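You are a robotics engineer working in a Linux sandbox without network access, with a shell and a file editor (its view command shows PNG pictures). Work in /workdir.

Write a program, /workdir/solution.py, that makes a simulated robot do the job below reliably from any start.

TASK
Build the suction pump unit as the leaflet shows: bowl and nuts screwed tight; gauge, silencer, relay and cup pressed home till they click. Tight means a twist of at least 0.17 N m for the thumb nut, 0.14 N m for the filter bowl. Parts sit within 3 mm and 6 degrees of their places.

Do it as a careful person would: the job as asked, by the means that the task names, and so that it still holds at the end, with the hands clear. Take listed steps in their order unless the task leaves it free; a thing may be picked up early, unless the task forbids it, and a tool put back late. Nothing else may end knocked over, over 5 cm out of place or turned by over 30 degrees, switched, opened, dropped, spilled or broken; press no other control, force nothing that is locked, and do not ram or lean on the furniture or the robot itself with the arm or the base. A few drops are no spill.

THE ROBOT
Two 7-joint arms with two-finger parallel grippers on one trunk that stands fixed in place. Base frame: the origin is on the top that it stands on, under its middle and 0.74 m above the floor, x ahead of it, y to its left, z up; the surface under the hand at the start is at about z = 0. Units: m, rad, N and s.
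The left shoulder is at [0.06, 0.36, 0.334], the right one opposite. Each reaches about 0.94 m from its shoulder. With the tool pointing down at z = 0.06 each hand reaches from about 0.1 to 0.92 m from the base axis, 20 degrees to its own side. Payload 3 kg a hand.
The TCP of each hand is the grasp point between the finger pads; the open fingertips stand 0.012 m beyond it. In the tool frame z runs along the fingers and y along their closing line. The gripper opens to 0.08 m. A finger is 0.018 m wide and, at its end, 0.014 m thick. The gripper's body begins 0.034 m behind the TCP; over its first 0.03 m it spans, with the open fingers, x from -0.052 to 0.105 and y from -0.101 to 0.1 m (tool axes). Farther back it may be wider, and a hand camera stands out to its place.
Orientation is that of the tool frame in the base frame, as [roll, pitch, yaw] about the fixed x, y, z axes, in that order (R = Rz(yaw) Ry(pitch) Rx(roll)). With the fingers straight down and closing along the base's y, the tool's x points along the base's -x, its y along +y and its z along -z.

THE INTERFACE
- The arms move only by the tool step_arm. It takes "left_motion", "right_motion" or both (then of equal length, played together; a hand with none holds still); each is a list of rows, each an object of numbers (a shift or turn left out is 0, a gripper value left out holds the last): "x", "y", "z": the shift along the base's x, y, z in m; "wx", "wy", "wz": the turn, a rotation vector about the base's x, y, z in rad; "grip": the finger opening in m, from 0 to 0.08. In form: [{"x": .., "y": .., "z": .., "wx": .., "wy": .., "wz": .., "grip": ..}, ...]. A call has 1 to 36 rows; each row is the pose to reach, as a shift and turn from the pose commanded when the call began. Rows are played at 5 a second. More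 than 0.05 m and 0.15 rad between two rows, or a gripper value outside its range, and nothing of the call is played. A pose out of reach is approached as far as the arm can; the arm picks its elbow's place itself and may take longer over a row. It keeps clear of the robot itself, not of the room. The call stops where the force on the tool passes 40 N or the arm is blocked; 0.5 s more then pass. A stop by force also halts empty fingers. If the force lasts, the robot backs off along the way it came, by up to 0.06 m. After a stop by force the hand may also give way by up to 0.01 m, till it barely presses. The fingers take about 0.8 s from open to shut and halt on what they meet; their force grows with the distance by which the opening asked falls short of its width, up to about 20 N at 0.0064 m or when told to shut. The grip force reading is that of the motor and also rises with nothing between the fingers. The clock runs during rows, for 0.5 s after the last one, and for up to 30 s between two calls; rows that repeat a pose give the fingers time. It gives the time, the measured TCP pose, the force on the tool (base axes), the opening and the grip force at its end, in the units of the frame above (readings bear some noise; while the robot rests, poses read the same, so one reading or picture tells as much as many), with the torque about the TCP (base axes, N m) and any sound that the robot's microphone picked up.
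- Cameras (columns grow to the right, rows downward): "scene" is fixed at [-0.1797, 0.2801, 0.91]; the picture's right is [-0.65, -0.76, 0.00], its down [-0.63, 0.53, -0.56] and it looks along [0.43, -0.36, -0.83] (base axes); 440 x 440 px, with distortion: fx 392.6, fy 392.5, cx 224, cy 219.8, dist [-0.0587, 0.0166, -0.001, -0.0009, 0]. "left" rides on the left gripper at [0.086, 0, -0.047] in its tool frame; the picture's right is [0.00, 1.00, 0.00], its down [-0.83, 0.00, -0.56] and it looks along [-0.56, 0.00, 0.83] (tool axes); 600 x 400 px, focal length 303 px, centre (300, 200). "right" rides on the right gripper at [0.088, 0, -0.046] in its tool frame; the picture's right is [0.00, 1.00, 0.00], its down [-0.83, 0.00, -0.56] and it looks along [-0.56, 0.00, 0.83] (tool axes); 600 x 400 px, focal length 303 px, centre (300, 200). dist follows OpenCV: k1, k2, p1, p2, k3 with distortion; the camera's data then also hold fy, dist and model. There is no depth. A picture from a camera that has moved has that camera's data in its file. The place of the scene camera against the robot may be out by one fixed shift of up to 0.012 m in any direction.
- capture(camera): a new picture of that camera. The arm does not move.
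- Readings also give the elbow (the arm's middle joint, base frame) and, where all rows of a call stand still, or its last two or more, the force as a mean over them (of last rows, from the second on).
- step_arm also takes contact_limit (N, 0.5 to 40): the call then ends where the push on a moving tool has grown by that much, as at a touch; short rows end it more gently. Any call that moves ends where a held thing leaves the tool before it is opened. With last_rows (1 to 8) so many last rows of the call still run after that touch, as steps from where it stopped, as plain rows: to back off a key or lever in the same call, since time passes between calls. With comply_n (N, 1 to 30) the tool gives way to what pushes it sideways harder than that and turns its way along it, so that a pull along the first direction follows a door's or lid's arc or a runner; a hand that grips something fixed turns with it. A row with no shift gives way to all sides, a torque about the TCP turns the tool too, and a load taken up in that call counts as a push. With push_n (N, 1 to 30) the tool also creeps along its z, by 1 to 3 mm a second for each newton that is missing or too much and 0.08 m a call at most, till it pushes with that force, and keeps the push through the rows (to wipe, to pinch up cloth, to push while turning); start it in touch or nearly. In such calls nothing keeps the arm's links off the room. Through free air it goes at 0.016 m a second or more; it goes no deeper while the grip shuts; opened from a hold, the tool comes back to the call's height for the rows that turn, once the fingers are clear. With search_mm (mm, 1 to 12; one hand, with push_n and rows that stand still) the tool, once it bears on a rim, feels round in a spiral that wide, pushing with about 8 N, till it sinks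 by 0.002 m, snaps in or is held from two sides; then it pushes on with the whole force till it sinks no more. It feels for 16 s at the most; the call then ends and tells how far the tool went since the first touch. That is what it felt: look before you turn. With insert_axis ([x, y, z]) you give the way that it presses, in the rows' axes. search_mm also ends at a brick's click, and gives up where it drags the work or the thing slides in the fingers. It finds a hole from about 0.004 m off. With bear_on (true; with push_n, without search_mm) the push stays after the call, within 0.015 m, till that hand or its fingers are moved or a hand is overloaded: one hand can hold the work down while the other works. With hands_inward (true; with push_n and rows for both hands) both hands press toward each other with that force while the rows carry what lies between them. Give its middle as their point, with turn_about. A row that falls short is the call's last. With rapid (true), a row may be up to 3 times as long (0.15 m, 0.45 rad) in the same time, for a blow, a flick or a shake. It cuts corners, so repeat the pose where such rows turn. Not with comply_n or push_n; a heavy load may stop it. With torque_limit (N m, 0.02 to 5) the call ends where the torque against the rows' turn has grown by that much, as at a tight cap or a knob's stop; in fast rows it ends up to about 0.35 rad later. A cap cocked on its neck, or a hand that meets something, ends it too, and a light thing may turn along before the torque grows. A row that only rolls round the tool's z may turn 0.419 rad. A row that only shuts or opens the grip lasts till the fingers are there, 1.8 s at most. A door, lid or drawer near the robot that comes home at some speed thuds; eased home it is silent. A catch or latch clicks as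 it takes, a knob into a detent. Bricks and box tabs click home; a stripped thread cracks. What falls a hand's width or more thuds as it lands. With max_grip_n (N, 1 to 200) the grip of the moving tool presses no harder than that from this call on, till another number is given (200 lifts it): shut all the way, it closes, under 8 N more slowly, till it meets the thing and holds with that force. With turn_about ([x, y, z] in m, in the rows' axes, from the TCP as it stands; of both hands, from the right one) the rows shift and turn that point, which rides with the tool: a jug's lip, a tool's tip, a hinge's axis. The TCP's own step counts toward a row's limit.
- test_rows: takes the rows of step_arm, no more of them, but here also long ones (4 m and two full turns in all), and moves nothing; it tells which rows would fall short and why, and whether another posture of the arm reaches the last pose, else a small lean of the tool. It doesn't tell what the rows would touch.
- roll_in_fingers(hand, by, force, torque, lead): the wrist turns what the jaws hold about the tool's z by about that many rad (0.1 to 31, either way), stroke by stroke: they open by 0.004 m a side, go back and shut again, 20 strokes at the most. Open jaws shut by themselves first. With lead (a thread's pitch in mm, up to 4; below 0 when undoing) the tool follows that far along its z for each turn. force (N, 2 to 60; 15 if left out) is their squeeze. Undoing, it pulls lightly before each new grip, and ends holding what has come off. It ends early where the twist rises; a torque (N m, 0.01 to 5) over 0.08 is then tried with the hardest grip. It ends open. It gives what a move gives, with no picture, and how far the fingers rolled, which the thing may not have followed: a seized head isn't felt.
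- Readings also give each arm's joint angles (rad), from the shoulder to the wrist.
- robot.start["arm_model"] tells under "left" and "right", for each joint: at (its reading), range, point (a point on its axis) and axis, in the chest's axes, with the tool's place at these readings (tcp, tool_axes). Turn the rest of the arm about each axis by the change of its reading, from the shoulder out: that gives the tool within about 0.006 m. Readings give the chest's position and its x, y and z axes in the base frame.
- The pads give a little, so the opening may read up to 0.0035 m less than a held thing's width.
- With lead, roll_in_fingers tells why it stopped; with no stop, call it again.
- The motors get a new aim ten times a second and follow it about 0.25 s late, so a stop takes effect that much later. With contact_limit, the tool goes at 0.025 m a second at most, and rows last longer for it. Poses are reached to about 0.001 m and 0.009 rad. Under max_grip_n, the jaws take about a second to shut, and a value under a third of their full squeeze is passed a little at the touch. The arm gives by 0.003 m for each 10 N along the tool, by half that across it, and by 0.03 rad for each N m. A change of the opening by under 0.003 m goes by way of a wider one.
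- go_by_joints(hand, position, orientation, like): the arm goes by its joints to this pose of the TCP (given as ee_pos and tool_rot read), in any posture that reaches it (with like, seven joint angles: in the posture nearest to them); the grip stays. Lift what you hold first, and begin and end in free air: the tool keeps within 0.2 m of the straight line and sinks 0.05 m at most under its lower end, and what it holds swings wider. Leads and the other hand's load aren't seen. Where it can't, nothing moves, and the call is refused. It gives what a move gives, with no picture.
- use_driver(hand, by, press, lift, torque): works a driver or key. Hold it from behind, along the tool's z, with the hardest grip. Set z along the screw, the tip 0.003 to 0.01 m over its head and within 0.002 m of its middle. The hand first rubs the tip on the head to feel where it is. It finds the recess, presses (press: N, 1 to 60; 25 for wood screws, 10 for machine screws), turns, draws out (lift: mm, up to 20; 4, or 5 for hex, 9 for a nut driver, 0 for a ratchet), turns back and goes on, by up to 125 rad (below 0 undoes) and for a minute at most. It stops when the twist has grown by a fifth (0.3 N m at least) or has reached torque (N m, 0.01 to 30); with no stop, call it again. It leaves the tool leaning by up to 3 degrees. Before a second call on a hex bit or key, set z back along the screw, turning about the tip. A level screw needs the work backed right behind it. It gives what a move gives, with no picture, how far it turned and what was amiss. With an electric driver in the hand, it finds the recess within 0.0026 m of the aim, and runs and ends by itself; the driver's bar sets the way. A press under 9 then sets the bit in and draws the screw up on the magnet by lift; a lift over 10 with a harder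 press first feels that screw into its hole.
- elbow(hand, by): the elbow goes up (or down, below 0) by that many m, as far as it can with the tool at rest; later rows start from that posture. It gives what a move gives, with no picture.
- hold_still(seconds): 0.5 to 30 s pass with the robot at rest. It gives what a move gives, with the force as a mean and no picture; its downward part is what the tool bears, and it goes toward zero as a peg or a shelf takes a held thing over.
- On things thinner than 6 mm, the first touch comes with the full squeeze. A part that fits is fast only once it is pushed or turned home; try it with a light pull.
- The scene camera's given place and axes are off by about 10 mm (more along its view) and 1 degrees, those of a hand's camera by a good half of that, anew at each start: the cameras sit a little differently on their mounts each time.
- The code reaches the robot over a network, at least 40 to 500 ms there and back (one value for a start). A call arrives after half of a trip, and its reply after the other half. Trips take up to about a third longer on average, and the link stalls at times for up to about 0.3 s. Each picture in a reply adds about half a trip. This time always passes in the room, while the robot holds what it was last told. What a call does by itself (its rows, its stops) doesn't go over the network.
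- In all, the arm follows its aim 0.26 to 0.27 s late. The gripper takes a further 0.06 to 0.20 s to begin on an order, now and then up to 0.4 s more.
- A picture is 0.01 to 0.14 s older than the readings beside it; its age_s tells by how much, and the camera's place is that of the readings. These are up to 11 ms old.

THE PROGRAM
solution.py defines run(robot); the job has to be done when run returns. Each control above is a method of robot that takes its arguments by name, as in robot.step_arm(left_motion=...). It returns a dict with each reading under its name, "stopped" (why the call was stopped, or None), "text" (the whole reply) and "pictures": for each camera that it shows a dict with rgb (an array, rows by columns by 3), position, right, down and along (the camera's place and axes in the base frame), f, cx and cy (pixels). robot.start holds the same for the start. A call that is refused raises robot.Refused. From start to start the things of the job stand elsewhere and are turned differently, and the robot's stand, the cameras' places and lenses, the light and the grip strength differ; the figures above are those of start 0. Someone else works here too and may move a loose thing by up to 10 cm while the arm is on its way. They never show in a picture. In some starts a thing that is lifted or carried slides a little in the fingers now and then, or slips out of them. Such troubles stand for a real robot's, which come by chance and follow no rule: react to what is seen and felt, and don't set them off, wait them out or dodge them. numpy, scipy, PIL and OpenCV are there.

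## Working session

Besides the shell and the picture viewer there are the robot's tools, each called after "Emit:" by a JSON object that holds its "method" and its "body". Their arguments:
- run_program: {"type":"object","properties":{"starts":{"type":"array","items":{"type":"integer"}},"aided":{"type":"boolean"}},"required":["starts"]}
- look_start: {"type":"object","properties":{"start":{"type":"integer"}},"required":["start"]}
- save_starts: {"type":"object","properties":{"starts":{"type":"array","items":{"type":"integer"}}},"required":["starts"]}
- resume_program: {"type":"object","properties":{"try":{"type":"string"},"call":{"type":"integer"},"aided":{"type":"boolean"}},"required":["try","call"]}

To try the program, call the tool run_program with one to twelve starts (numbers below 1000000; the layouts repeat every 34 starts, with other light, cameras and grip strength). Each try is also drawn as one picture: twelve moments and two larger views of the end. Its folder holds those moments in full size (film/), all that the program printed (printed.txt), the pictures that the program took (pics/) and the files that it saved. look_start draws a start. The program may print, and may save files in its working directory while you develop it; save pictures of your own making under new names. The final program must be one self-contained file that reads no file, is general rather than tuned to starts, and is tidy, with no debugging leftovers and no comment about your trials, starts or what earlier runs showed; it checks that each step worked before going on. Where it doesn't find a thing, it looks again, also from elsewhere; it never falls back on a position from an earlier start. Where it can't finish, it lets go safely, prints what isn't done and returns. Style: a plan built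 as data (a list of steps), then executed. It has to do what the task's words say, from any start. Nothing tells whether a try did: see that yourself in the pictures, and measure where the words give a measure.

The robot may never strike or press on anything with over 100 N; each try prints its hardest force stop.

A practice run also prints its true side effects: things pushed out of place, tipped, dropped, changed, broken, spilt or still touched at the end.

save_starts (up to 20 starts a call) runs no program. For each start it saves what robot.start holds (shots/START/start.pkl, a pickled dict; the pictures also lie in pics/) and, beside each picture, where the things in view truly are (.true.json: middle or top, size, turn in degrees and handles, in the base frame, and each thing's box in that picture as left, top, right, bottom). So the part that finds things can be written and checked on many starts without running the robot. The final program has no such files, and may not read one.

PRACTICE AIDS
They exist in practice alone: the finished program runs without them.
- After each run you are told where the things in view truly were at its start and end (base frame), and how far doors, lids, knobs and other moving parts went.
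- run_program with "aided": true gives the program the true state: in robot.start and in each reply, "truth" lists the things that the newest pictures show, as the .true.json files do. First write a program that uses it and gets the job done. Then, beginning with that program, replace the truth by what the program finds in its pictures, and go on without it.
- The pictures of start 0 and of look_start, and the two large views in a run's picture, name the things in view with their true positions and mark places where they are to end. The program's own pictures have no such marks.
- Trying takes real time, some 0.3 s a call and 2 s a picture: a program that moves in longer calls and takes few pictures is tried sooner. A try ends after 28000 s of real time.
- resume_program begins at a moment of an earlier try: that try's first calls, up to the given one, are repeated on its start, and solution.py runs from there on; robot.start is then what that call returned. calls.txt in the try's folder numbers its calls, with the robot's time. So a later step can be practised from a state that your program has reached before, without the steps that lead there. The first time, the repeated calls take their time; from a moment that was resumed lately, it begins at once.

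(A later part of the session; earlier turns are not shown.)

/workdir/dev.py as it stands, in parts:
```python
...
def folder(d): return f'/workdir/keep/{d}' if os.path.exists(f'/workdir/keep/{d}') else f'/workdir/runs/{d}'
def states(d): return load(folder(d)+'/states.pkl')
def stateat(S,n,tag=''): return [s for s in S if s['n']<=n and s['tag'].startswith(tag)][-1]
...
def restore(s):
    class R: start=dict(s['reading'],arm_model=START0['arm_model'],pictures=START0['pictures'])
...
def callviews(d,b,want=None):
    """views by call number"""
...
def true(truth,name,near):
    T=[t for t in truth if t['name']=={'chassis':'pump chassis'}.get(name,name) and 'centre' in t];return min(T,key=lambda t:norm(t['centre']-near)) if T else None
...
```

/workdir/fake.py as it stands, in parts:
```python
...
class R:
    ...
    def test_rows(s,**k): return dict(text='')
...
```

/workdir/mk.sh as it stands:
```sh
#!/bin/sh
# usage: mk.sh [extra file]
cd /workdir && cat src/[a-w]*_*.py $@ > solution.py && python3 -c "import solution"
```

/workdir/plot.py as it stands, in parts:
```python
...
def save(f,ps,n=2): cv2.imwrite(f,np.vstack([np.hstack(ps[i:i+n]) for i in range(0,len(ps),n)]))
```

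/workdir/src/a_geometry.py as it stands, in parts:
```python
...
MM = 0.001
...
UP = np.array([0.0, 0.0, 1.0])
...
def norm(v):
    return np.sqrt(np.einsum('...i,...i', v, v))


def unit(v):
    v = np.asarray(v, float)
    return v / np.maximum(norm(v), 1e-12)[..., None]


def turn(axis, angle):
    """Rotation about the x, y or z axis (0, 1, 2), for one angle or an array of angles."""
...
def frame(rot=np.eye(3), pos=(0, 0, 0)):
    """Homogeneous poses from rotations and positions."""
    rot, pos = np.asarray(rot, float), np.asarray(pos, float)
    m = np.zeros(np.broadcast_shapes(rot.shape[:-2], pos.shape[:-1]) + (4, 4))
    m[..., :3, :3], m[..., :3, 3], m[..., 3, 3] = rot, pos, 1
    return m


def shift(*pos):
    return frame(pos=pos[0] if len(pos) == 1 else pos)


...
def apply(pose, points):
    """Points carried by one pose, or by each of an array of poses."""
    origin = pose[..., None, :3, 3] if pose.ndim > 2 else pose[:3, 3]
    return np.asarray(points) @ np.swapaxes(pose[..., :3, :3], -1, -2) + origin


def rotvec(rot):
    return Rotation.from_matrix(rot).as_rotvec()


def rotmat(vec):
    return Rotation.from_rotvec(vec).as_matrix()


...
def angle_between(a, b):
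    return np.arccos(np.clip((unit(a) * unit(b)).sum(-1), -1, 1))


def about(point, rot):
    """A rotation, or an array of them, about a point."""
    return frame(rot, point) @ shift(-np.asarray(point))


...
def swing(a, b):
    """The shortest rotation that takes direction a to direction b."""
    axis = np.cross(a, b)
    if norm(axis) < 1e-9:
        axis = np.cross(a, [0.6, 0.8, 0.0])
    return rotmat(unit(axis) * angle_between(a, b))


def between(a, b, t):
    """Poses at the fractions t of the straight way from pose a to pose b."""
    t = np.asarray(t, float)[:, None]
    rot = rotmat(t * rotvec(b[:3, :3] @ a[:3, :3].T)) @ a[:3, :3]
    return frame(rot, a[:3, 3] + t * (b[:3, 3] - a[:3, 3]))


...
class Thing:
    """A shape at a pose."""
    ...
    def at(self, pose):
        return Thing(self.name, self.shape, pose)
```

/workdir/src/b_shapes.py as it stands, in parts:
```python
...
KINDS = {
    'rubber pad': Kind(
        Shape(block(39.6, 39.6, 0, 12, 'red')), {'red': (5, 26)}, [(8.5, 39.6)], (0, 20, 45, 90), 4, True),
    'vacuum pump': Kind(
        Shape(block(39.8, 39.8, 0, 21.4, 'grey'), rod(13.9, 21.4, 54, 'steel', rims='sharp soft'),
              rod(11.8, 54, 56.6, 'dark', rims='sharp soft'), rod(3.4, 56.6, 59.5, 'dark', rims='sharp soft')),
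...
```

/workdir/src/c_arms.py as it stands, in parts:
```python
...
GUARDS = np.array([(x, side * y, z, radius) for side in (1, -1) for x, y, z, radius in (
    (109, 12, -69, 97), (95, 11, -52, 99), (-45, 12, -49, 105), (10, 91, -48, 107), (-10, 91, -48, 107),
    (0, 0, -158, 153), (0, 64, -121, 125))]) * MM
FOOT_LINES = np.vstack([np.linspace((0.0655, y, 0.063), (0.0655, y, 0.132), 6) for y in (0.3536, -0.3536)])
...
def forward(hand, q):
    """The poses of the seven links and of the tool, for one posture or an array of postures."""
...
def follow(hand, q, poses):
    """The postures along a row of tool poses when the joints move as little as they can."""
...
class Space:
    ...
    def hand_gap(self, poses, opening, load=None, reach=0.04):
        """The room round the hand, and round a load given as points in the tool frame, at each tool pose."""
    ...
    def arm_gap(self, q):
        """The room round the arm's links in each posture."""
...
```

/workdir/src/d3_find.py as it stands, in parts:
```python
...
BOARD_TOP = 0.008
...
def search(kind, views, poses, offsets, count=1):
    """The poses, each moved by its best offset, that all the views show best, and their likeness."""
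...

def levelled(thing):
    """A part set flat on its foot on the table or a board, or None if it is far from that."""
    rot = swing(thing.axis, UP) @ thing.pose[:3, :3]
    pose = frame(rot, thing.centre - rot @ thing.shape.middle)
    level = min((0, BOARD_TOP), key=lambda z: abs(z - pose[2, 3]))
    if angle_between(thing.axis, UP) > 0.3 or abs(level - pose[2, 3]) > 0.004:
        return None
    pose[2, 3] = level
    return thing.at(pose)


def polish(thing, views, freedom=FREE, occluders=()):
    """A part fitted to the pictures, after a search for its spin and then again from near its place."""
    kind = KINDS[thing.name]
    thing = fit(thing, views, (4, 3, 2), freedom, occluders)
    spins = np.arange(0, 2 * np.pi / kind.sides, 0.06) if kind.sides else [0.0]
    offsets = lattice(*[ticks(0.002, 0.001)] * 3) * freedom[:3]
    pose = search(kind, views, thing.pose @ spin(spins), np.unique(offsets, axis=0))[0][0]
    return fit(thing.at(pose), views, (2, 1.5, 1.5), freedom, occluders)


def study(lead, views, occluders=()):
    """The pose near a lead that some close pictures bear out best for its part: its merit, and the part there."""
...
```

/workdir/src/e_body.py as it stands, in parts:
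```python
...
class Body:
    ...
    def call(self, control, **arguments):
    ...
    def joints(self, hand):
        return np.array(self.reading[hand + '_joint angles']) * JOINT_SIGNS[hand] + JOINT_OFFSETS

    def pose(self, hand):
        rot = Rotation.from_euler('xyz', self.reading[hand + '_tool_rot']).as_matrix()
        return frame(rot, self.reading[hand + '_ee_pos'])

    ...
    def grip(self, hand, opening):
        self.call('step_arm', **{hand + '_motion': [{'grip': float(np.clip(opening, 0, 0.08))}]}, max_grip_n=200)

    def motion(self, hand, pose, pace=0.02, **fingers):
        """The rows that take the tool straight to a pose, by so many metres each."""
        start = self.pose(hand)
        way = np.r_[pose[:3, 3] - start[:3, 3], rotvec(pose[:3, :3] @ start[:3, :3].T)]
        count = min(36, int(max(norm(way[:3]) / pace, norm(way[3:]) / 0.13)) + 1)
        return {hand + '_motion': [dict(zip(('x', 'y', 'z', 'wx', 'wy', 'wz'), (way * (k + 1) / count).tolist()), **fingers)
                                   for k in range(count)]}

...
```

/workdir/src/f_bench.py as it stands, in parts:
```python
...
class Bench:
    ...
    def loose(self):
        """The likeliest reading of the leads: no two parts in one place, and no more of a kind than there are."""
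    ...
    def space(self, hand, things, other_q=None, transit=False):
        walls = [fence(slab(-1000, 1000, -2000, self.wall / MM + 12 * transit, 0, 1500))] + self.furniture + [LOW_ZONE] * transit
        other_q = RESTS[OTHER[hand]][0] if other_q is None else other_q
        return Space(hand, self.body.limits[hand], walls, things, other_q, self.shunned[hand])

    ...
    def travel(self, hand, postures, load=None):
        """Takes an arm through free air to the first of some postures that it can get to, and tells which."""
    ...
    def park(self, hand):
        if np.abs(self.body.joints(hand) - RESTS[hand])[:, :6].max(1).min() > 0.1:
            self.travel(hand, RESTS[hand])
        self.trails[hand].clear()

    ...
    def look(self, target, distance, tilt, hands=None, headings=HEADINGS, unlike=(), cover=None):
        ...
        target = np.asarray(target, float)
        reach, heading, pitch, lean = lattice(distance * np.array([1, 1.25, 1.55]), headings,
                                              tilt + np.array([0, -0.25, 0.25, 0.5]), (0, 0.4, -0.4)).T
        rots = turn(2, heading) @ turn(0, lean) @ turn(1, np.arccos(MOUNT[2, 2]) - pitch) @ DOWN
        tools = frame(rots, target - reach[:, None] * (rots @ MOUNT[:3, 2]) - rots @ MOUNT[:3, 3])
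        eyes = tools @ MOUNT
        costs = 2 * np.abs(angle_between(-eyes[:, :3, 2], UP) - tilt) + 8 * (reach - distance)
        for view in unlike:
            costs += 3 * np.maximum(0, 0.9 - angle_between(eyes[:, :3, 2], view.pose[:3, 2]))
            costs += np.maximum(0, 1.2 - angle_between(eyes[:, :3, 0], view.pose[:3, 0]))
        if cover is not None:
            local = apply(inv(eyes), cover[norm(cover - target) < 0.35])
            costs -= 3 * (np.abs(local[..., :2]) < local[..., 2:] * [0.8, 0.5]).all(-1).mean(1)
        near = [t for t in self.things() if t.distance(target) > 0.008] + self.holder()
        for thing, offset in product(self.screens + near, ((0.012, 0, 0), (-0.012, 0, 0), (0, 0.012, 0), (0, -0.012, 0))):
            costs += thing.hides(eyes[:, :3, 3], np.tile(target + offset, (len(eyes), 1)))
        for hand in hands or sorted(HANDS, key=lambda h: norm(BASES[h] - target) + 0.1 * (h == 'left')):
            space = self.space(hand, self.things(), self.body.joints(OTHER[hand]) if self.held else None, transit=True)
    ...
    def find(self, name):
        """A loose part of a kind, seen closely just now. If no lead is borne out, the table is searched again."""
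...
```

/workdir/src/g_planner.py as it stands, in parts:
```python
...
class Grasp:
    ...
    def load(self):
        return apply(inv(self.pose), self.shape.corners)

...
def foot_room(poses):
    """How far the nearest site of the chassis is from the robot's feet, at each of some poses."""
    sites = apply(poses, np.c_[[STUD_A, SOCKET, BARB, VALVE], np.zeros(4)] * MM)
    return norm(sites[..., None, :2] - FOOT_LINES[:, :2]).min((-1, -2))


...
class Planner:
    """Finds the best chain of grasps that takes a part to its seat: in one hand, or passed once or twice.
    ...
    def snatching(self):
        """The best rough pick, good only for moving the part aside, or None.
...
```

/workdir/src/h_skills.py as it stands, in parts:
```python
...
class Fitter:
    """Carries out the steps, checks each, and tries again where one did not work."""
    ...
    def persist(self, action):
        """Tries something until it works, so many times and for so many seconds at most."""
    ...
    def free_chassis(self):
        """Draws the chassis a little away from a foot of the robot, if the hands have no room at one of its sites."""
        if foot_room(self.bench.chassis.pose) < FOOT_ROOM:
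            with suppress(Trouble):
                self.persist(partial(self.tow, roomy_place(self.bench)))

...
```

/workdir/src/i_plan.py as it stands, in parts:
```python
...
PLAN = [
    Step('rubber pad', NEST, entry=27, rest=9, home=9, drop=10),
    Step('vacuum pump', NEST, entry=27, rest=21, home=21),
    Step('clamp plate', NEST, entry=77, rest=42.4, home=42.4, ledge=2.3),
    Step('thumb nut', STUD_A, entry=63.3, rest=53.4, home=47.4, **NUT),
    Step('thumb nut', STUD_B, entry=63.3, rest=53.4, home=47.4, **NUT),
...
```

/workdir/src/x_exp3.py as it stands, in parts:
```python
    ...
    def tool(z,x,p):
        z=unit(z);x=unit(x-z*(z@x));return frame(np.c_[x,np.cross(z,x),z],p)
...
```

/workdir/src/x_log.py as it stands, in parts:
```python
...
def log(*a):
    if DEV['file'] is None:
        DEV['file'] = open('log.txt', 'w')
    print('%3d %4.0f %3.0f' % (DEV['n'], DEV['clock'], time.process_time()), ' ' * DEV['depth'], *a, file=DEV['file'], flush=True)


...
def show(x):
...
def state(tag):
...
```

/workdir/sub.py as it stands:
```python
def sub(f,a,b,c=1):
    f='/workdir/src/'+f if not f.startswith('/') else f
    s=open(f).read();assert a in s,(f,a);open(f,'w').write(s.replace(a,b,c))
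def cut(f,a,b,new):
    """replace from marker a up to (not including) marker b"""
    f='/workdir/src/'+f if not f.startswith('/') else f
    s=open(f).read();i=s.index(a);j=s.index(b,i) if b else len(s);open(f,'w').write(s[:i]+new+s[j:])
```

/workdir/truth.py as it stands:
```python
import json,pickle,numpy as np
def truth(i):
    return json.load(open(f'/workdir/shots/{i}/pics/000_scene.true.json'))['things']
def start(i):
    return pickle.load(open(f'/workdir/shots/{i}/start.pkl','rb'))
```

View /workdir/runs/032_start244/pics/000_scene.png

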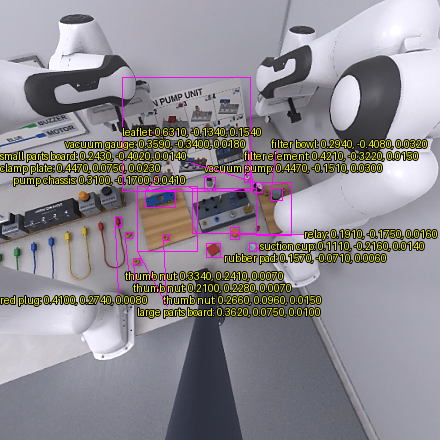

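```bash
cd /workdir && ls runs/031_start278/pics | grep png | tr '\n' ' '; python3 - <<'EOF'
import pickle
S=pickle.load(open('runs/031_start278/shots.pkl','rb'))
for s in S[-3:]: print(s['n'],s['hand'],s['tool'][:3,3].round(3), [ (t['centre'],t.get('tilt'),t.get('turn')) for t in s['truth'] if t['name']=='valve coil'])
EOF
```

```text
000_left.png 000_right.png 000_scene.png 005_right.png 007_right.png 011_left.png 014_right.png 018_left.png 022_right.png 027_left.png 032_right.png 034_right.png 037_right.png 039_right.png 043_right.png 049_right.png 055_left.png 058_left.png 062_left.png 065_left.png 070_left.png 072_left.png 53 left [ 0.365 -0.143  0.153] [([0.099, -0.482, 0.013], 90, None)]
57 left [ 0.223 -0.436  0.125] [([0.099, -0.482, 0.013], 90, None)]
59 left [ 0.223 -0.436  0.124] [([0.099, -0.482, 0.013], 90, None)]
```

```bash
cd /workdir && python3 -c "
from PIL import Image
a=[Image.open('runs/031_start278/pics/%s_left.png'%n) for n in ('070','072')]
w=Image.new('RGB',(1200,400));w.paste(a[0],(0,0));w.paste(a[1],(600,0));w.save('pics/l6.png')"; sed -n 55,75p runs/031_start278/calls.txt | cut -c1-250
```

```text
55 106.3 s go_by_joints
56 107.4 s go_by_joints
57 107.5 s capture
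58 108.6 s go_by_joints
59 108.7 s capture
60 140.7 s go_by_joints
61 142.7 s go_by_joints
62 144.7 s go_by_joints
```

View /workdir/pics/l6.png

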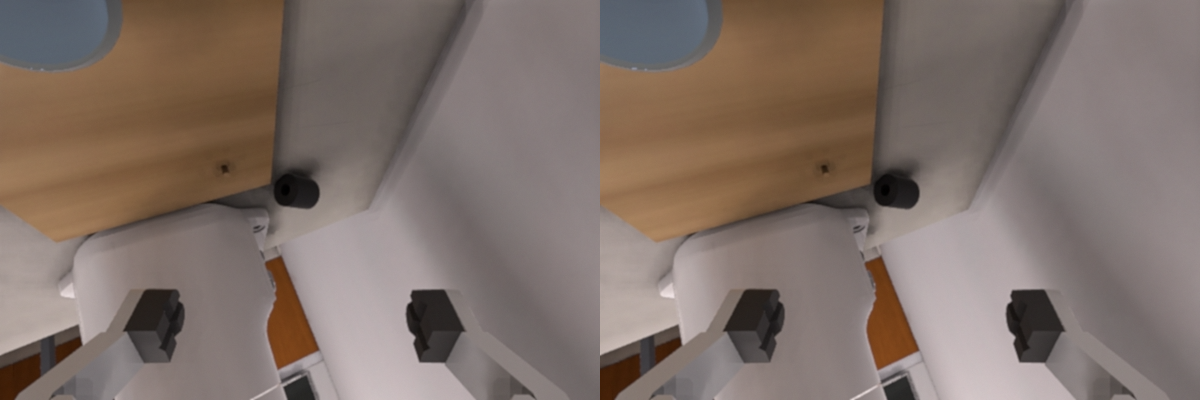

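```bash
cd /workdir && cat t104.py; cat dev.py | cut -c1-240; sed -n '/^def fit/,/^def agreement/p' src/d1_edges.py
```

```text
import re,glob,numpy as np,collections
D=collections.defaultdict(lambda:[[],[]])
for f in glob.glob('keep/0[23][790]_*/log.txt'):
    if '/020_' in f: continue
    for l in open(f):
        m=re.search(r'study (.*?) = \(([-\d.e]+), <.*? \[(.*?)\] .*? err\[(.*?)\]',l)
        if m:
            e=np.linalg.norm(np.array(m[4].split(),float));D[m[1]][int(e>8)].append((float(m[2]),f[5:17],l.split()[0],m[3]))
for k,(t,j) in D.items():
    t.sort();j.sort(reverse=True)
    print(k,len(t),'true low',[round(x[0],2) for x in t[:9]],'med %.2f'%t[len(t)//2][0],'| junk',len(j),[round(x[0],2) for x in j[:10]])
    print('     ',[x[1:] for x in j[:3]],[x[1:] for x in t[:2]])
import os
os.environ["OMP_NUM_THREADS"]=os.environ["OPENBLAS_NUM_THREADS"]="1"
import numpy as np,cv2,glob,json,os,pickle,sys,time,re
np.set_printoptions(precision=3,suppress=True,linewidth=200)
for f in sorted(glob.glob('/workdir/src/[a-w]*_*.py')): exec(compile(open(f).read(),f,'exec'))
from viz import load,grid
import truth as TR
def draw(view,things,S=2,occ=True,crop=None,gain=1.3,col=(0,255,0),flip=True):
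    im=cv2.resize(cv2.convertScaleAbs(view.rgb[...,::-1],alpha=gain),None,fx=S,fy=S,interpolation=cv2.INTER_CUBIC)
    for t in things:
        p=outline(view,t,[o for o in things if o is not t] if occ else (),pitch=4/S)[0]
        for u,v in np.floor(view.project(apply(t.pose,p))*S).astype(int): im[v,u]=col
    if crop is not None:
        u,v=np.clip((view.project(crop[0])*S).astype(int),0,view.size*S);r=int(crop[1])
        im=cv2.copyMakeBorder(im,r,r,r,r,0)[v:v+2*r,u:u+2*r]
    return im[::-1,::-1].copy() if flip else im
def dimfit(build,par,items,reaches,free,prior=2.0,verbose=True):
    """items: list of [Thing, views, dof mask, occluders]"""
    keys=list(free)
    for reach in reaches:
        sh=Shape(*build(par),spacing=1);dsh=[]
        for k in keys:
            e=.01;s=Shape(*build({**par,k:par[k]+e}),spacing=1)
            if len(s.tail)!=len(sh.tail): e=-.01;s=Shape(*build({**par,k:par[k]+e}),spacing=1)
            dsh.append(((s.tail-sh.tail)/e,(s.head-sh.head)/e))
        N=len(keys)+6*len(items);H=np.zeros((N,N));g=np.zeros(N);E=[]
        for i,(t,vs,mask,occ) in enumerate(items):
            t.shape=sh
            for v in vs:
                m=Match(v,t,reach,occ,2);e=m.edges
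                if len(e)<10: continue
                X,sl,miss,w=m.equations(t.pose)
                J=np.zeros((len(X),N));f=(norm(m.points-sh.tail[e])/norm(sh.head-sh.tail)[e])[:,None]
                for j,(a,b) in enumerate(dsh): J[:,j]=(((a[e]*(1-f)+b[e]*f)@t.pose[:3,:3].T)*sl).sum(1)
                o=len(keys)+6*i;J[:,o:o+6]=np.c_[sl,np.cross(X-t.centre,sl)]*mask
                H+=J.T@(J*w[:,None]);g+=J.T@(w*miss);E.append(np.sqrt((w*miss**2).sum()/(w.sum()+1e-9)))
        x=np.linalg.solve(H+np.diag(np.r_[np.full(len(keys),1/prior**2),np.tile([1e4]*3+[5]*3,len(items))]),g)
        for j,k in enumerate(keys): par[k]+=x[j]
        for i,(t,*_) in enumerate(items): t.pose=nudged(t.pose,x[len(keys)+6*i:][:6],t.centre)
    if verbose: print('rms',np.round(np.mean(E),2),{k:round(float(par[k]),2) for k in keys})
    return par
def tpose(t): return frame(turn(2,np.radians(t['yaw'])),np.array(t['centre'])-[0,0,t['size'][2]/2])
def folder(d): return f'/workdir/keep/{d}' if os.path.exists(f'/workdir/keep/{d}') else f'/workdir/runs/{d}'
def states(d): return load(folder(d)+'/states.pkl')
def stateat(S,n,tag=''): return [s for s in S if s['n']<=n and s['tag'].startswith(tag)][-1]
START0=TR.start(0)
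def restore(s):
    class R: start=dict(s['reading'],arm_model=START0['arm_model'],pictures=START0['pictures'])
    b=Bench(Body(R),[x.part for x in PLAN]);b.wall=s['wall']
    F=dict(s['furniture'])
    if 'stand' in F:
        st,pn=Thing('stand',LEAFLET_STAND,F['stand']),Thing('panel',PANEL,F['panel'])
        b.furniture=[st,pn,fence(slab(s['back']/MM,1200,-1400,900,0,1500))];b.screens+=[st,pn];b.cables=[Thing('cables',CABLES,pn.pose)]
    if s['chassis'] is not None: b.chassis=Thing('chassis',CHASSIS,s['chassis'])
    b.boards=[Thing('board',LARGE_BOARD if big else SMALL_BOARD,p) for big,p in s['boards']]
    b.fitted=[Thing(n,KINDS[n].shape,p.copy()) for n,p in s['fitted']]
    b.leads={Thing(n,KINDS[n].shape,p):sc for n,p,sc in s['leads']}
    if s['held']: h,n,p,w=s['held'][:4];b.held=Hold(h,n,Grasp(KINDS[n].shape,p,w),DOWN)
    for h,(c,g) in s['cameras'].items(): b.cameras[h].mount,b.cameras[h].greys=c,list(g)
    b.shunned=s['shunned'];return b
def callviews(d,b,want=None):
    """views by call number"""
    F=sorted([f for f in glob.glob(folder(d)+'/pics/*.png') if not os.path.basename(f).startswith('000')],key=lambda f:int(os.path.basename(f).split('_')[0]))
    V={}
    for s,f in zip(load(folder(d)+'/shots.pkl'),F):
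        if want is None or s['n'] in want:
            p=json.load(open(f[:-4]+'.json'));p['rgb']=cv2.imread(f)[...,::-1].copy()
            v=V[s['n']]=View(p,b.cameras[s['hand']],s['tool'],s['opening'],b.holder() if b.held and b.held.hand!=s['hand'] else ());v.number=s['n'];v.truth=s['truth']
    return V
def true(truth,name,near):
    T=[t for t in truth if t['name']=={'chassis':'pump chassis'}.get(name,name) and 'centre' in t];return min(T,key=lambda t:norm(t['centre']-near)) if T else None
def exam(i):
    """layout i (0..33): folder"""
    return os.path.basename(glob.glob(f'/workdir/keep/0[12][890]_start{i+34}')[0])
def bench_of(i):
    b=restore(load('/workdir/data/layouts.pkl')[i]);b.shunned={h:[] for h in HANDS};return b
def desc(m):
    g=m.grasp;s='%d/%.0f'%(round(np.degrees(g.slant)),g.pose[2,3]*1e3)
    if isinstance(m,Meeting): return f'pass>{s}({m.cost:.1f})'
    return f"{m.hand[0].upper()}{s} t{np.degrees(angle_between(m.tools[0][:3,2],-UP)):.0f}({m.cost:.1f})"
def cases24(tag,count=None):
    for d,s,raw in load('/workdir/data/c24.pkl'):
        if s['tag'].startswith(tag) and (count is None or len(raw)==count):
            b=restore(s);vs=[]
            for p,h,tool,o,truth in raw:
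                vs.append(View(p,b.cameras[h],tool,o,b.holder() if b.held and b.held.hand!=h else ()));vs[-1].truth=truth
            yield d,s,b,vs
def fitter_of(b):
    f=Fitter.__new__(Fitter);f.bench,f.body=b,b.body;f.exits={};return f
def fit(thing, views, reaches=(4, 3, 2, 1.5), freedom=FREE, occluders=(), cameras=(), prior=None):
    """A thing moved so that its edges lie on those in the pictures."""
    for reach in reaches:
        matches = [Match(view, thing, reach, occluders) for view in views]
        for _ in range(2):
            thing = solve(thing, matches, freedom, cameras, prior)
    return thing
```

```bash
cd /workdir && python3 - <<'EOF'
from sub import *
cut('d3_find.py','def levelled(thing):','def polish(','''def levelled(thing):
    """A part set flat on the table or a board, on its foot or a plain roller on its side; None if it is far from that."""
    kind = KINDS[thing.name]
    axis = unit(thing.axis * [1, 1, 0]) if kind.flips and not kind.sides and abs(thing.axis[2]) < 0.5 else UP
    flat = thing.at(about(thing.centre, swing(thing.axis, axis)) @ thing.pose)
    gap = min((level - flat.bottom for level in (0, BOARD_TOP)), key=abs)
    if angle_between(thing.axis, axis) > 0.3 or abs(gap) > 0.004:
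        return None
    return flat.at(shift(0, 0, gap) @ flat.pose)


''')
sub('f_bench.py',"""            costs += 3 * np.maximum(0, 0.9 - angle_between(eyes[:, :3, 2], view.pose[:3, 2]))
""","""            costs += np.interp(angle_between(eyes[:, :3, 2], view.pose[:3, 2]), (0, 0.25, 0.9), (6, 2, 0))
""")
EOF
grep -n "def about" -A6 src/a_geometry.py; grep -n "def bottom" -A4 src/a_geometry.py
cat > t111.py <<'EOF'
from dev import *
import re
# re-study lying coils / elements of kept runs
for d in sys.argv[1:]:
    S=states(d);L=open(folder(d)+'/log.txt').read().split('\n');looks=[]
    for l in L:
        m=re.search(r'look .* = view#(\d+)',l)
        if m: looks.append(int(m[1]))
        m=re.search(r'^ *(\d+) .*study .*?(valve coil|filter element).* = \(([-\d.e]+), <.*? \[(.*?)\] t(\d+) y([-\d]+) err\[(.*?)\]',l)
        if m and 60<int(m[5])<120 and float(m[3])>.3:
            n=int(m[1]);b=restore(stateat(S,n) if [s for s in S if s['n']<=n] else S[0]);V=list(callviews(d,b,looks[-2:]).values())
            K=KINDS[m[2]];c=np.array(m[4].split(),float)*MM;R=turn(2,np.radians(int(m[6])))@turn(1,np.radians(int(m[5])))
            lead=Thing(m[2],K.shape,frame(R,c-R@K.shape.middle))
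            sc,t=study(lead,V,b.screens+[b.chassis]);T=true(V[-1].truth,m[2],t.centre)
            print(d,n,m[2],'old',m[3],m[5],m[7],'| new %.2f t%.0f'%(sc,np.degrees(angle_between(t.axis,UP))),((t.centre-T['centre'])*1e3).round(1),T['tilt'],flush=True)
EOF
time python3 t111.py 031_start278 $(ls keep | grep -E "^0(29|30)") 2>&1 | awk '!s[$1 $3 $4]++ || s[$1 $3 $4]<4' | tail -50
```

```text
95:def about(point, rot):
96-    """A rotation, or an array of them, about a point."""
97-    return frame(rot, point) @ shift(-np.asarray(point))
98-
99-
100-def lattice(*axes):
101-    return np.array(list(product(*axes)), float)
270:    def bottom(self):
271-        return apply(self.pose, self.shape.corners)[:, 2].min()
272-
273-    def cloud(self):
274-        return apply(self.pose, self.shape.cloud)
031_start278 59 valve coil old 0.36 90 -6.5 -1.0 -3.0 | new 0.48 t90 [0.8 0.4 0.9] 90
030_start238 348 filter element old 0.5968 90 0.4 0.2 -0.2 | new 0.67 t90 [0.4 0.1 0.4] 90
030_start238 383 filter element old 0.7271 89 0.1 0.5 -0.1 | new 0.83 t90 [0.3 0.7 0.4] 90
030_start244 360 valve coil old 0.483 90 -2.6 0.1 -1.3 | new 0.57 t90 [1.9 1.  1. ] 90
030_start244 364 valve coil old 0.4488 90 -2.5 0.0 -1.5 | new 0.57 t90 [2.2 0.9 0.9] 90
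030_start244 368 valve coil old 0.4547 90 -2.4 0.0 -1.2 | new 0.58 t90 [1.9 0.9 1. ] 90
030_start262 370 filter element old 0.4085 89 -0.2 0.0 0.3 | new 0.50 t90 [-0.   0.   0.4] 90
030_start262 394 filter element old 0.6862 90 0.4 -0.2 0.1 | new 0.80 t90 [ 0.4 -0.   0.5] 90
real	0m6.293s
user	0m6.021s
sys	0m0.184s
```

```bash
cd /workdir && cat > src/x_exp10.py <<'EOF'


def run(robot):
    F = Fitter(robot, [s.part for s in PLAN]); b = F.bench; body = F.body
    C = [t for t in robot.start['truth'] if t['name'] == 'pump chassis'][0]['centre']
    F.persist(b.survey)
    if abs(C[0] - .31) + abs(C[1] + .17) > .004:
        log('room', foot_room(b.chassis.pose), show(b.chassis))
        F.free_chassis()
        log('room', foot_room(b.chassis.pose), show(b.chassis))
        return
    part = b.find('valve coil')
    state('found')
    for _ in range(4):
        A = Planner(b, part).snatching()
        if A: break
        body.call('hold_still', seconds=1) if 0 else body.grip('left', 0.07)
    else:
        return
    b.park('left'); body.grip('right', A.opening); k = b.travel('right', A.hovers); tool = A.tools[k]
    out = []
    rng = np.random.default_rng(0)
    for i in range(200):
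        d = rng.normal(0, .005, 3) * (i > 0); w = rng.normal(0, .06, 3) * (i > 40)
        T = frame(rotmat(w) @ tool[:3, :3], tool[:3, 3] + d)
        r = robot.test_rows(**body.motion('right', T))['text']
        out.append((T, r))
    pickle.dump((body.joints('right'), A.opening, tool, out), open('probe.pkl', 'wb'))
    log('ok', sum('fall short' not in r for _, r in out), out[0][1][:200])
EOF
./mk.sh src/x_log.py src/x_exp10.py
```

```text
(no output)
```

Emit:
{"method": "run_program", "body": {"starts": [332,366,312], "aided": true}}

```text
start 332: the program ran to its end; ended at 418 s after 197 calls; force stops 0; side effects: none; picture: runs/033_start332/film.png
truly, at the start (base frame, m): pump chassis middle [0.262, -0.337, 0.041], turned 166.0 degrees; rubber pad middle [0.14, -0.076, 0.006], turned 51.0 degrees; vacuum pump middle [0.356, -0.165, 0.038], turned -102.0 degrees; clamp plate middle [0.43, -0.12, 0.023], turned -90.0 degrees; valve coil middle [0.47, -0.432, 0.015], turned 76.0 degrees; thumb nut middle [0.084, -0.121, 0.007], turned -5.0 degrees; thumb nut middle [0.459, -0.021, 0.015], turned -109.0 degrees; thumb nut middle [0.251, -0.066, 0.015], turned -132.0 degrees; filter bowl middle [0.253, -0.548, 0.032], turned 123.0 degrees; bronze silencer middle [0.458, -0.559, 0.022], turned 60.0 degrees; relay middle [0.461, -0.312, 0.016], turned -71.0 degrees; suction cup middle [0.392, -0.744, 0.014], turned -162.0 degrees; leaflet middle [0.626, -0.335, 0.154], turned -91.0 degrees; red plug middle [0.41, 0.074, 0.008], turned -90.0 degrees; large parts board middle [0.345, -0.12, 0.01], turned -90.0 degrees; red plug middle [0.41, 0.146, 0.008], turned -90.0 degrees
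truly, at the end (base frame, m): pump chassis middle [0.312, -0.344, 0.041], turned 178.0 degrees; rubber pad middle [0.14, -0.076, 0.006], turned 51.0 degrees; vacuum pump middle [0.356, -0.165, 0.038], turned -102.0 degrees; clamp plate middle [0.43, -0.12, 0.023], turned -90.0 degrees; filter element middle [0.058, -0.493, 0.015], turned -4.0 degrees; valve coil middle [0.47, -0.432, 0.015], turned 76.0 degrees; thumb nut middle [0.084, -0.121, 0.007], turned -5.0 degrees; thumb nut middle [0.459, -0.021, 0.015], turned -109.0 degrees; thumb nut middle [0.251, -0.066, 0.015], turned -132.0 degrees; filter bowl middle [0.253, -0.548, 0.032], turned 123.0 degrees; vacuum gauge middle [0.173, -0.657, 0.021], turned -9.0 degrees; bronze silencer middle [0.458, -0.559, 0.022], turned 60.0 degrees; relay middle [0.461, -0.312, 0.016], turned -71.0 degrees; suction cup middle [0.392, -0.744, 0.014], turned -162.0 degrees; leaflet middle [0.626, -0.335, 0.154], turned -91.0 degrees; small parts board middle [0.335, -0.595, 0.014], turned -90.0 degrees

start 366: the program ran to its end; ended at 447 s after 195 calls; force stops 2, the hardest at 40 N; side effects: none; picture: runs/033_start366/film.png
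truly, at the start (base frame, m): pump chassis middle [0.262, -0.337, 0.041], turned 166.0 degrees; rubber pad middle [0.14, -0.076, 0.006], turned 51.0 degrees; vacuum pump middle [0.356, -0.165, 0.038], turned -102.0 degrees; clamp plate middle [0.43, -0.12, 0.023], turned -90.0 degrees; filter element middle [0.058, -0.493, 0.015], turned -4.0 degrees; valve coil middle [0.47, -0.432, 0.015], turned 76.0 degrees; thumb nut middle [0.084, -0.121, 0.007], turned -5.0 degrees; thumb nut middle [0.459, -0.021, 0.015], turned -109.0 degrees; thumb nut middle [0.251, -0.066, 0.015], turned -132.0 degrees; filter bowl middle [0.253, -0.548, 0.032], turned 123.0 degrees; vacuum gauge middle [0.173, -0.657, 0.021], turned -9.0 degrees; bronze silencer middle [0.458, -0.559, 0.022], turned 60.0 degrees; relay middle [0.461, -0.312, 0.016], turned -71.0 degrees; suction cup middle [0.392, -0.744, 0.014], turned -162.0 degrees; leaflet middle [0.626, -0.335, 0.154], turned -91.0 degrees; red plug middle [0.41, 0.074, 0.008], turned -90.0 degrees
truly, at the end (base frame, m): pump chassis middle [0.313, -0.345, 0.041], turned -180.0 degrees; rubber pad middle [0.14, -0.076, 0.006], turned 51.0 degrees; vacuum pump middle [0.356, -0.165, 0.038], turned -102.0 degrees; clamp plate middle [0.43, -0.12, 0.023], turned -90.0 degrees; filter element middle [0.058, -0.493, 0.015], turned -4.0 degrees; valve coil middle [0.47, -0.432, 0.015], turned 76.0 degrees; thumb nut middle [0.084, -0.121, 0.007], turned -5.0 degrees; thumb nut middle [0.459, -0.021, 0.015], turned -109.0 degrees; thumb nut middle [0.251, -0.066, 0.015], turned -132.0 degrees; filter bowl middle [0.253, -0.548, 0.032], turned 123.0 degrees; vacuum gauge middle [0.173, -0.657, 0.021], turned -9.0 degrees; bronze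 silencer middle [0.458, -0.559, 0.022], turned 60.0 degrees; relay middle [0.461, -0.312, 0.016], turned -71.0 degrees; suction cup middle [0.392, -0.744, 0.014], turned -162.0 degrees; leaflet middle [0.626, -0.335, 0.154], turned -91.0 degrees; large parts board middle [0.345, -0.12, 0.01], turned -90.0 degrees

start 312: the program ran to its end; ended at 168 s after 265 calls; force stops 0; side effects: none; picture: runs/033_start312/film.png
truly, at the start (base frame, m): pump chassis middle [0.31, -0.17, 0.041], turned -90.0 degrees; rubber pad middle [0.157, -0.071, 0.006], turned 14.0 degrees; vacuum pump middle [0.447, -0.151, 0.03], turned 140.0 degrees; clamp plate middle [0.447, 0.075, 0.023], turned -90.0 degrees; filter element middle [0.421, -0.322, 0.015], turned -24.0 degrees; thumb nut middle [0.266, 0.096, 0.015], turned -122.0 degrees; filter bowl middle [0.294, -0.408, 0.032], turned 99.0 degrees; vacuum gauge middle [0.359, -0.34, 0.018], turned -178.0 degrees; bronze silencer middle [0.174, -0.268, 0.022], turned -112.0 degrees; relay middle [0.191, -0.175, 0.016], turned -152.0 degrees; suction cup middle [0.111, -0.216, 0.014], turned 19.0 degrees; leaflet middle [0.631, -0.134, 0.154], turned -88.0 degrees; small parts board middle [0.243, -0.402, 0.014], turned -97.0 degrees; large parts board middle [0.362, 0.075, 0.01], turned -90.0 degrees
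truly, at the end (base frame, m): pump chassis middle [0.31, -0.17, 0.041], turned -90.0 degrees; rubber pad middle [0.157, -0.071, 0.006], turned 14.0 degrees; filter element middle [0.421, -0.322, 0.015], turned -24.0 degrees; valve coil middle [0.099, -0.482, 0.013], turned -46.0 degrees; filter bowl middle [0.294, -0.408, 0.032], turned 99.0 degrees; vacuum gauge middle [0.359, -0.34, 0.018], turned -178.0 degrees; bronze silencer middle [0.174, -0.268, 0.022], turned -112.0 degrees; relay middle [0.191, -0.175, 0.016], turned -152.0 degrees; suction cup middle [0.111, -0.216, 0.014], turned 19.0 degrees; small parts board middle [0.243, -0.402, 0.014], turned -97.0 degrees
```

```bash
cd /workdir && for s in 332 366; do sed -n '/ room 0.09/,$p' runs/033_start$s/log.txt | grep -E "room|lim35|refit|!!|grip 0|40 N" | cut -c1-190; echo; done; sed -n '/find valve coil/,$p' runs/033_start312/log.txt | grep -v TEST | cut -c1-250; python3 - <<'EOF'
import pickle,re,collections
q,o,tool,out=pickle.load(open('/workdir/runs/033_start312/probe.pkl','rb'))
print(q.round(2),o,tool.round(3))
C=collections.Counter(re.sub(r'[-\d.]+','#',r)[:260] for _,r in out)
for k,v in C.most_common(5): print(v,k)
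EOF
```

```text
 57  102  20  room 0.09138598983552187 <chassis [261 -337 41] t0 y167 err[-0.6 0.1 -0.2]>
 63  132  20     . l grip 0.0 > [300.9 -302.9 21.5] F [-2.  4.  1.] o44.0 g21   
 64  137  20     . l rows25 [48.2 0.2 0.0] lim35 > [335.6 -304.3 21.4] F [3. 0. 0.] o45.1 g21 STOP stopped in row 23 (left hand): the force on the tool changed by as much as was asked; the c
 72  153  21  refit_chassis (view#70, view#72) = 0.006424
 80  170  21     . l grip 0.0 > [336.3 -304.4 23.2] F [0. 2. 0.] o44.4 g21   
 81  172  21     . l rows7 [12.6 1.9 0.0] lim35 > [340.4 -304.9 22.5] F [-10.   2.   0.] o46.2 g21   
 90  191  22  refit_chassis (view#88, view#90) = 0.02466
 98  210  22     . l grip 0.0 > [338.3 -304.8 24.6] F [-1.  5.  1.] o44.0 g22   
 99  212  22     . l rows5 [9.6 1.8 0.0] lim35 > [340.7 -304.6 24.0] F [-12.   2.   3.] o46.1 g20   
108  232  23  refit_chassis (view#106, view#108) = 0.0213
116  250  23     . l grip 0.0 > [339.9 -304.2 22.4] F [0. 1. 1.] o44.2 g21   
117  252  23     . l rows5 [8.8 1.6 0.0] lim35 > [342.5 -303.9 22.0] F [-11.   1.   0.] o45.7 g21   
126  271  24  refit_chassis (view#124, view#126) = 0.01915
134  290  24     . l grip 0.0 > [342.9 -304.1 24.1] F [1. 3. 1.] o44.0 g21   
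135  292  24     . l rows4 [6.7 1.5 0.0] lim35 > [343.6 -303.9 23.8] F [-10.   4.   3.] o45.9 g21   
144  309  25  refit_chassis (view#142, view#144) = 0.01836
152  327  26     . l grip 0.0 > [341.6 -303.3 23.0] F [-0.  0. -1.] o44.1 g21   
153  328  26     . l rows4 [6.5 0.8 0.0] lim35 > [342.3 -303.2 23.0] F [-8.  0.  1.] o45.2 g21   
162  346  26  refit_chassis (view#160, view#162) = 0.006764
170  363  26     . l grip 0.0 > [343.0 -303.3 21.6] F [-1.  5. -0.] o44.6 g20   
171  364  26     . l rows4 [6.1 0.9 0.0] lim35 > [343.1 -303.6 21.5] F [-12.   9.   3.] o45.1 g20   
179  382  27  refit_chassis (view#177, view#179) = 0.006659
187  399  27     . l grip 0.0 > [343.4 -303.4 23.5] F [-0.  0. -0.] o44.3 g21   
188  400  27     . l rows3 [5.4 1.2 0.0] lim35 > [343.3 -303.3 23.4] F [-8.  1.  4.] o45.3 g21   
197  418  27  refit_chassis (view#195, view#197) = 0.006417
197  418  27  room 0.1536645474946569 <chassis [313 -346 41] t0 y180 err[1.1 -1.9 -0.2]>

 57  115  18  room 0.09169336772202374 <chassis [262 -337 41] t0 y166 err[-0.3 0.2 -0.2]>
 63  143  18     . l grip 0.0 > [300.0 -302.6 22.9] F [ 0.  0. -0.] o43.9 g37   
 64  147  18     . l rows25 [48.2 -0.2 0.0] lim35 > [315.5 -303.8 22.4] F [-0.  0.  2.] o44.3 g37 STOP stopped in row 14 (left hand): the force on the tool passed its limit at 40 N (the read
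 72  164  19  refit_chassis (view#70, view#72) = 0.007034
 80  184  19     . l grip 0.0 > [314.6 -302.6 24.1] F [ 1. -3.  0.] o43.8 g37   
 81  187  19     . l rows17 [33.6 0.6 0.0] lim35 > [323.5 -303.3 23.4] F [-0.  2.  1.] o44.4 g37 STOP stopped in row 11 (left hand): the force on the tool passed its limit at 40 N (the readi
 89  204  19  refit_chassis (view#87, view#89) = 0.007331
 97  222  20     . l grip 0.0 > [324.3 -303.1 23.5] F [-2.  3.  1.] o44.0 g37   
 98  224  20     . l rows13 [25.5 0.2 0.0] lim35 > [325.3 -303.7 23.2] F [ 2. -1. -0.] o44.0 g37 STOP stopped in row 5 (left hand): the force on the tool changed by as much as was asked; the
106  242  20  refit_chassis (view#104, view#106) = 0.00139
114  262  21     . l grip 0.0 > [324.8 -303.5 22.2] F [0. 4. 1.] o43.9 g37   
115  265  21     . l rows13 [25.1 0.6 0.0] lim35 > [342.9 -304.3 22.3] F [-10.   3.   2.] o44.5 g36   
124  286  21  refit_chassis (view#122, view#124) = 0.007141
132  307  21     . l grip 0.0 > [343.5 -303.9 23.1] F [0. 2. 2.] o44.0 g37   
133  308  21     . l rows4 [6.3 1.2 0.0] lim35 > [344.2 -303.5 23.1] F [-12.   2.   3.] o43.9 g37   
141  328  22  refit_chassis (view#139, view#141) = 0.002102
149  348  22     . l grip 0.0 > [343.0 -303.4 23.0] F [-0.  6.  2.] o43.9 g37   
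150  350  22     . l rows3 [5.7 0.4 0.0] lim35 > [343.5 -303.5 23.0] F [-9.  9.  2.] o44.3 g37   
159  369  22  refit_chassis (view#157, view#159) = 0.004978
167  387  22     . l grip 0.0 > [343.0 -303.0 24.1] F [-1. -0. -0.] o44.0 g37   
168  388  22     . l rows3 [5.6 0.3 0.0] lim35 > [343.4 -303.1 24.0] F [-11.   8.   4.] o44.2 g37   
177  407  23  refit_chassis (view#175, view#177) = 0.002723
185  427  23     . l grip 0.0 > [344.3 -303.1 21.6] F [-0.  2.  0.] o43.8 g37   
186  428  23     . l rows3 [5.5 -0.1 0.0] lim35 > [344.4 -303.1 21.6] F [-10.   6.   3.] o43.8 g37   
194  447  24  refit_chassis (view#192, view#194) = 0.001281
194  447  24  room 0.15474719635809764 <chassis [313 -345 41] t0 y-180 err[0.4 -0.2 -0.2]>

 54   92  19  find valve coil
 54   92  19   examine <valve coil [102 -479 18] t89 y6 err[3.3 2.6 4.8]>
 57  112  19    look [ 0.102 -0.479  0.018] 0.16 0.58 None = view#57
 59  113  19    look [ 0.102 -0.479  0.018] 0.16 0.58 None = view#59
 59  113  20    study <valve coil [102 -479 18] t89 y6 err[3.3 2.6 4.8]> = (0.6064, <valve coil [100 -481 14] t90 y-47 err[1.5 0.7 0.9]>)
 59  113  20    study <vacuum gauge [105 -438 22] t37 y-0 err[-254.0 -97.6 3.6]> = (0.2005, <vacuum gauge [116 -432 21] t28 y-2 err[-242.9 -91.7 3.1] T39>)
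 59  113  20   = (<valve coil [100 -481 14] t90 y-47 err[1.5 0.7 0.9]>)
 59  113  20  = <valve coil [100 -481 14] t90 y-47 err[1.5 0.7 0.9]>
 59  113  42  snatching  = r:None t58 c12.3
 63  143  42     . r grip 48.0 > [422.1 -359.8 590.4] F [ 0. -1. -1.] o48.0 g0   
 65  148  42     . r rows3 [-35.2 -35.4 -0.0] lim8 > [171.4 -465.7 133.1] F [ 0.  1. -0.] o48.0 g0   
 65  148  42  ok 59 right hand would fall short: row 6 (row 6: the arm would meet the robot's body; short by 0.006 m and 0.0 rad; no clear posture reaches the last pose from here; it does with the tool turned by [0.052, 
[-0.28 -0.07 -0.13 -2.88 -0.3   1.82  0.1 ] 0.048 [[-0.511  0.175 -0.842  0.116]
 [ 0.236  0.97   0.059 -0.475]
 [ 0.827 -0.169 -0.537  0.027]
 [ 0.     0.     0.     1.   ]]
59 every row is in reach
49 right hand would fall short: row # (row #: the arm would meet the robot's body; short by # m and # rad; no clear posture reaches the last pose from here; it does with the tool turned by [#, #, #] rad about the base axes)
49 right hand would fall short: row #, # (row #: the arm would meet the robot's body; short by # m and # rad; no clear posture reaches the last pose from here; it does with the tool turned by [#, #, #] rad about the base axes)
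23 right hand would fall short: row #, #, # (row #: the arm would meet the robot's body; short by # m and # rad; no clear posture reaches the last pose from here; it does with the tool turned by [#, #, #] rad about the base axes)
12 right hand would fall short: row #, #, # (row #: the arm would meet the robot's body; short by # m and # rad; no clear posture reaches the last pose from here)
```

```bash
cd /workdir && cat > t112.py <<'EOF'
from dev import *
q,o,tool,out=pickle.load(open('runs/033_start312/probe.pkl','rb'))
S=states('033_start312');b=restore(S[-1]);part=[t for t in b.loose() if t.name=='valve coil'][0]
sp=Planner(b,part).space('right','lying')
T=np.array([t for t,_ in out]);ok=np.array(['fall short' not in r for _,r in out])
short=np.array([0 if k else float(re.search(r'short by ([\d.]+) m',r)[1]) for k,(_,r) in zip(ok,out)])
top=forward('right',q)[7]
Q=np.array([follow('right',q,between(top,t,[.33,.67,1]))[-1] for t in T])
guards=np.vstack([GUARDS]+[(0,s*(o/2+.007),.004,.111) for s in (1,-1)])
G=(norm(apply(T,guards[:,:3])[:,:,None]-FOOT_LINES).min(2)-guards[:,3])*1e3
A=sp.arm_gap(Q)*1e3
X=np.c_[(T[:,:3,3]-tool[:3,3])*1e3,np.array([rotvec(t[:3,:3]@tool[:3,:3].T) for t in T])*100,np.ones(len(T))]
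from scipy.optimize import minimize
f=lambda w:np.logaddexp(0,-(2*ok-1)*(X@w)).sum()+.01*w@w
w=minimize(f,np.zeros(7)).x;print('w',w/norm(w[:3]),'acc',((X@w>0)==ok).mean())
print('guards at tool',G[0].round(1),'arm',A[0].round(1),'q',Q[0])
def sep(v):
    th=np.sort(v);acc=[((v>t)==ok).mean() for t in th];k=np.argmax(acc);return '%.2f at %.1f'%(acc[k],th[k])
print('min guard',sep(G.min(1)),'arm',sep(A))
for k in range(G.shape[1]): print(k,guards[k]*1e3,sep(G[:,k]),G[0,k].round(1))
print('hand gap',sp.hand_gap(T[:1],o,reach=.008))
print(out[0][1])
EOF
python3 t112.py
```

```text
w [ 0.825 -0.566  0.018  0.093  0.166 -0.552 -2.453] acc 0.95
guards at tool [  9.3   4.5  72.1   1.8  16.3  72.7  51.9  28.3  22.4  85.6 114.9 122.8  72.7 112.6   3.1  49.7] arm 15.2 q [-0.353  0.353 -0.212 -2.916 -0.48   2.277  0.19 ]
min guard 0.91 at 1.2 arm 0.70 at 21.0
0 [109.  12. -69.  97.] 0.76 at 13.0 9.3
1 [ 95.  11. -52.  99.] 0.76 at 8.4 4.5
2 [-45.  12. -49. 105.] 0.87 at 75.2 72.1
3 [ 10.  91. -48. 107.] 0.91 at 5.7 1.8
4 [-10.  91. -48. 107.] 0.86 at 20.2 16.3
5 [   0.    0. -158.  153.] 0.88 at 75.0 72.7
6 [   0.   64. -121.  125.] 0.91 at 53.8 51.9
7 [109. -12. -69.  97.] 0.75 at 35.1 28.3
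8 [ 95. -11. -52.  99.] 0.75 at 28.6 22.4
9 [-45. -12. -49. 105.] 0.85 at 88.8 85.6
10 [ 10. -91. -48. 107.] 0.76 at 118.0 114.9
11 [-10. -91. -48. 107.] 0.77 at 125.7 122.8
12 [   0.    0. -158.  153.] 0.88 at 75.0 72.7
13 [   0.  -64. -121.  125.] 0.81 at 116.0 112.6
14 [  0.  31.   4. 111.] 0.77 at 4.9 3.1
15 [  0. -31.   4. 111.] 0.72 at 51.9 49.7
hand gap [0.]
right hand would fall short: row 6 (row 6: the arm would meet the robot's body; short by 0.006 m and 0.0 rad; no clear posture reaches the last pose from here; it does with the tool turned by [0.052, 0.262, -0.052] rad about the base axes)
```

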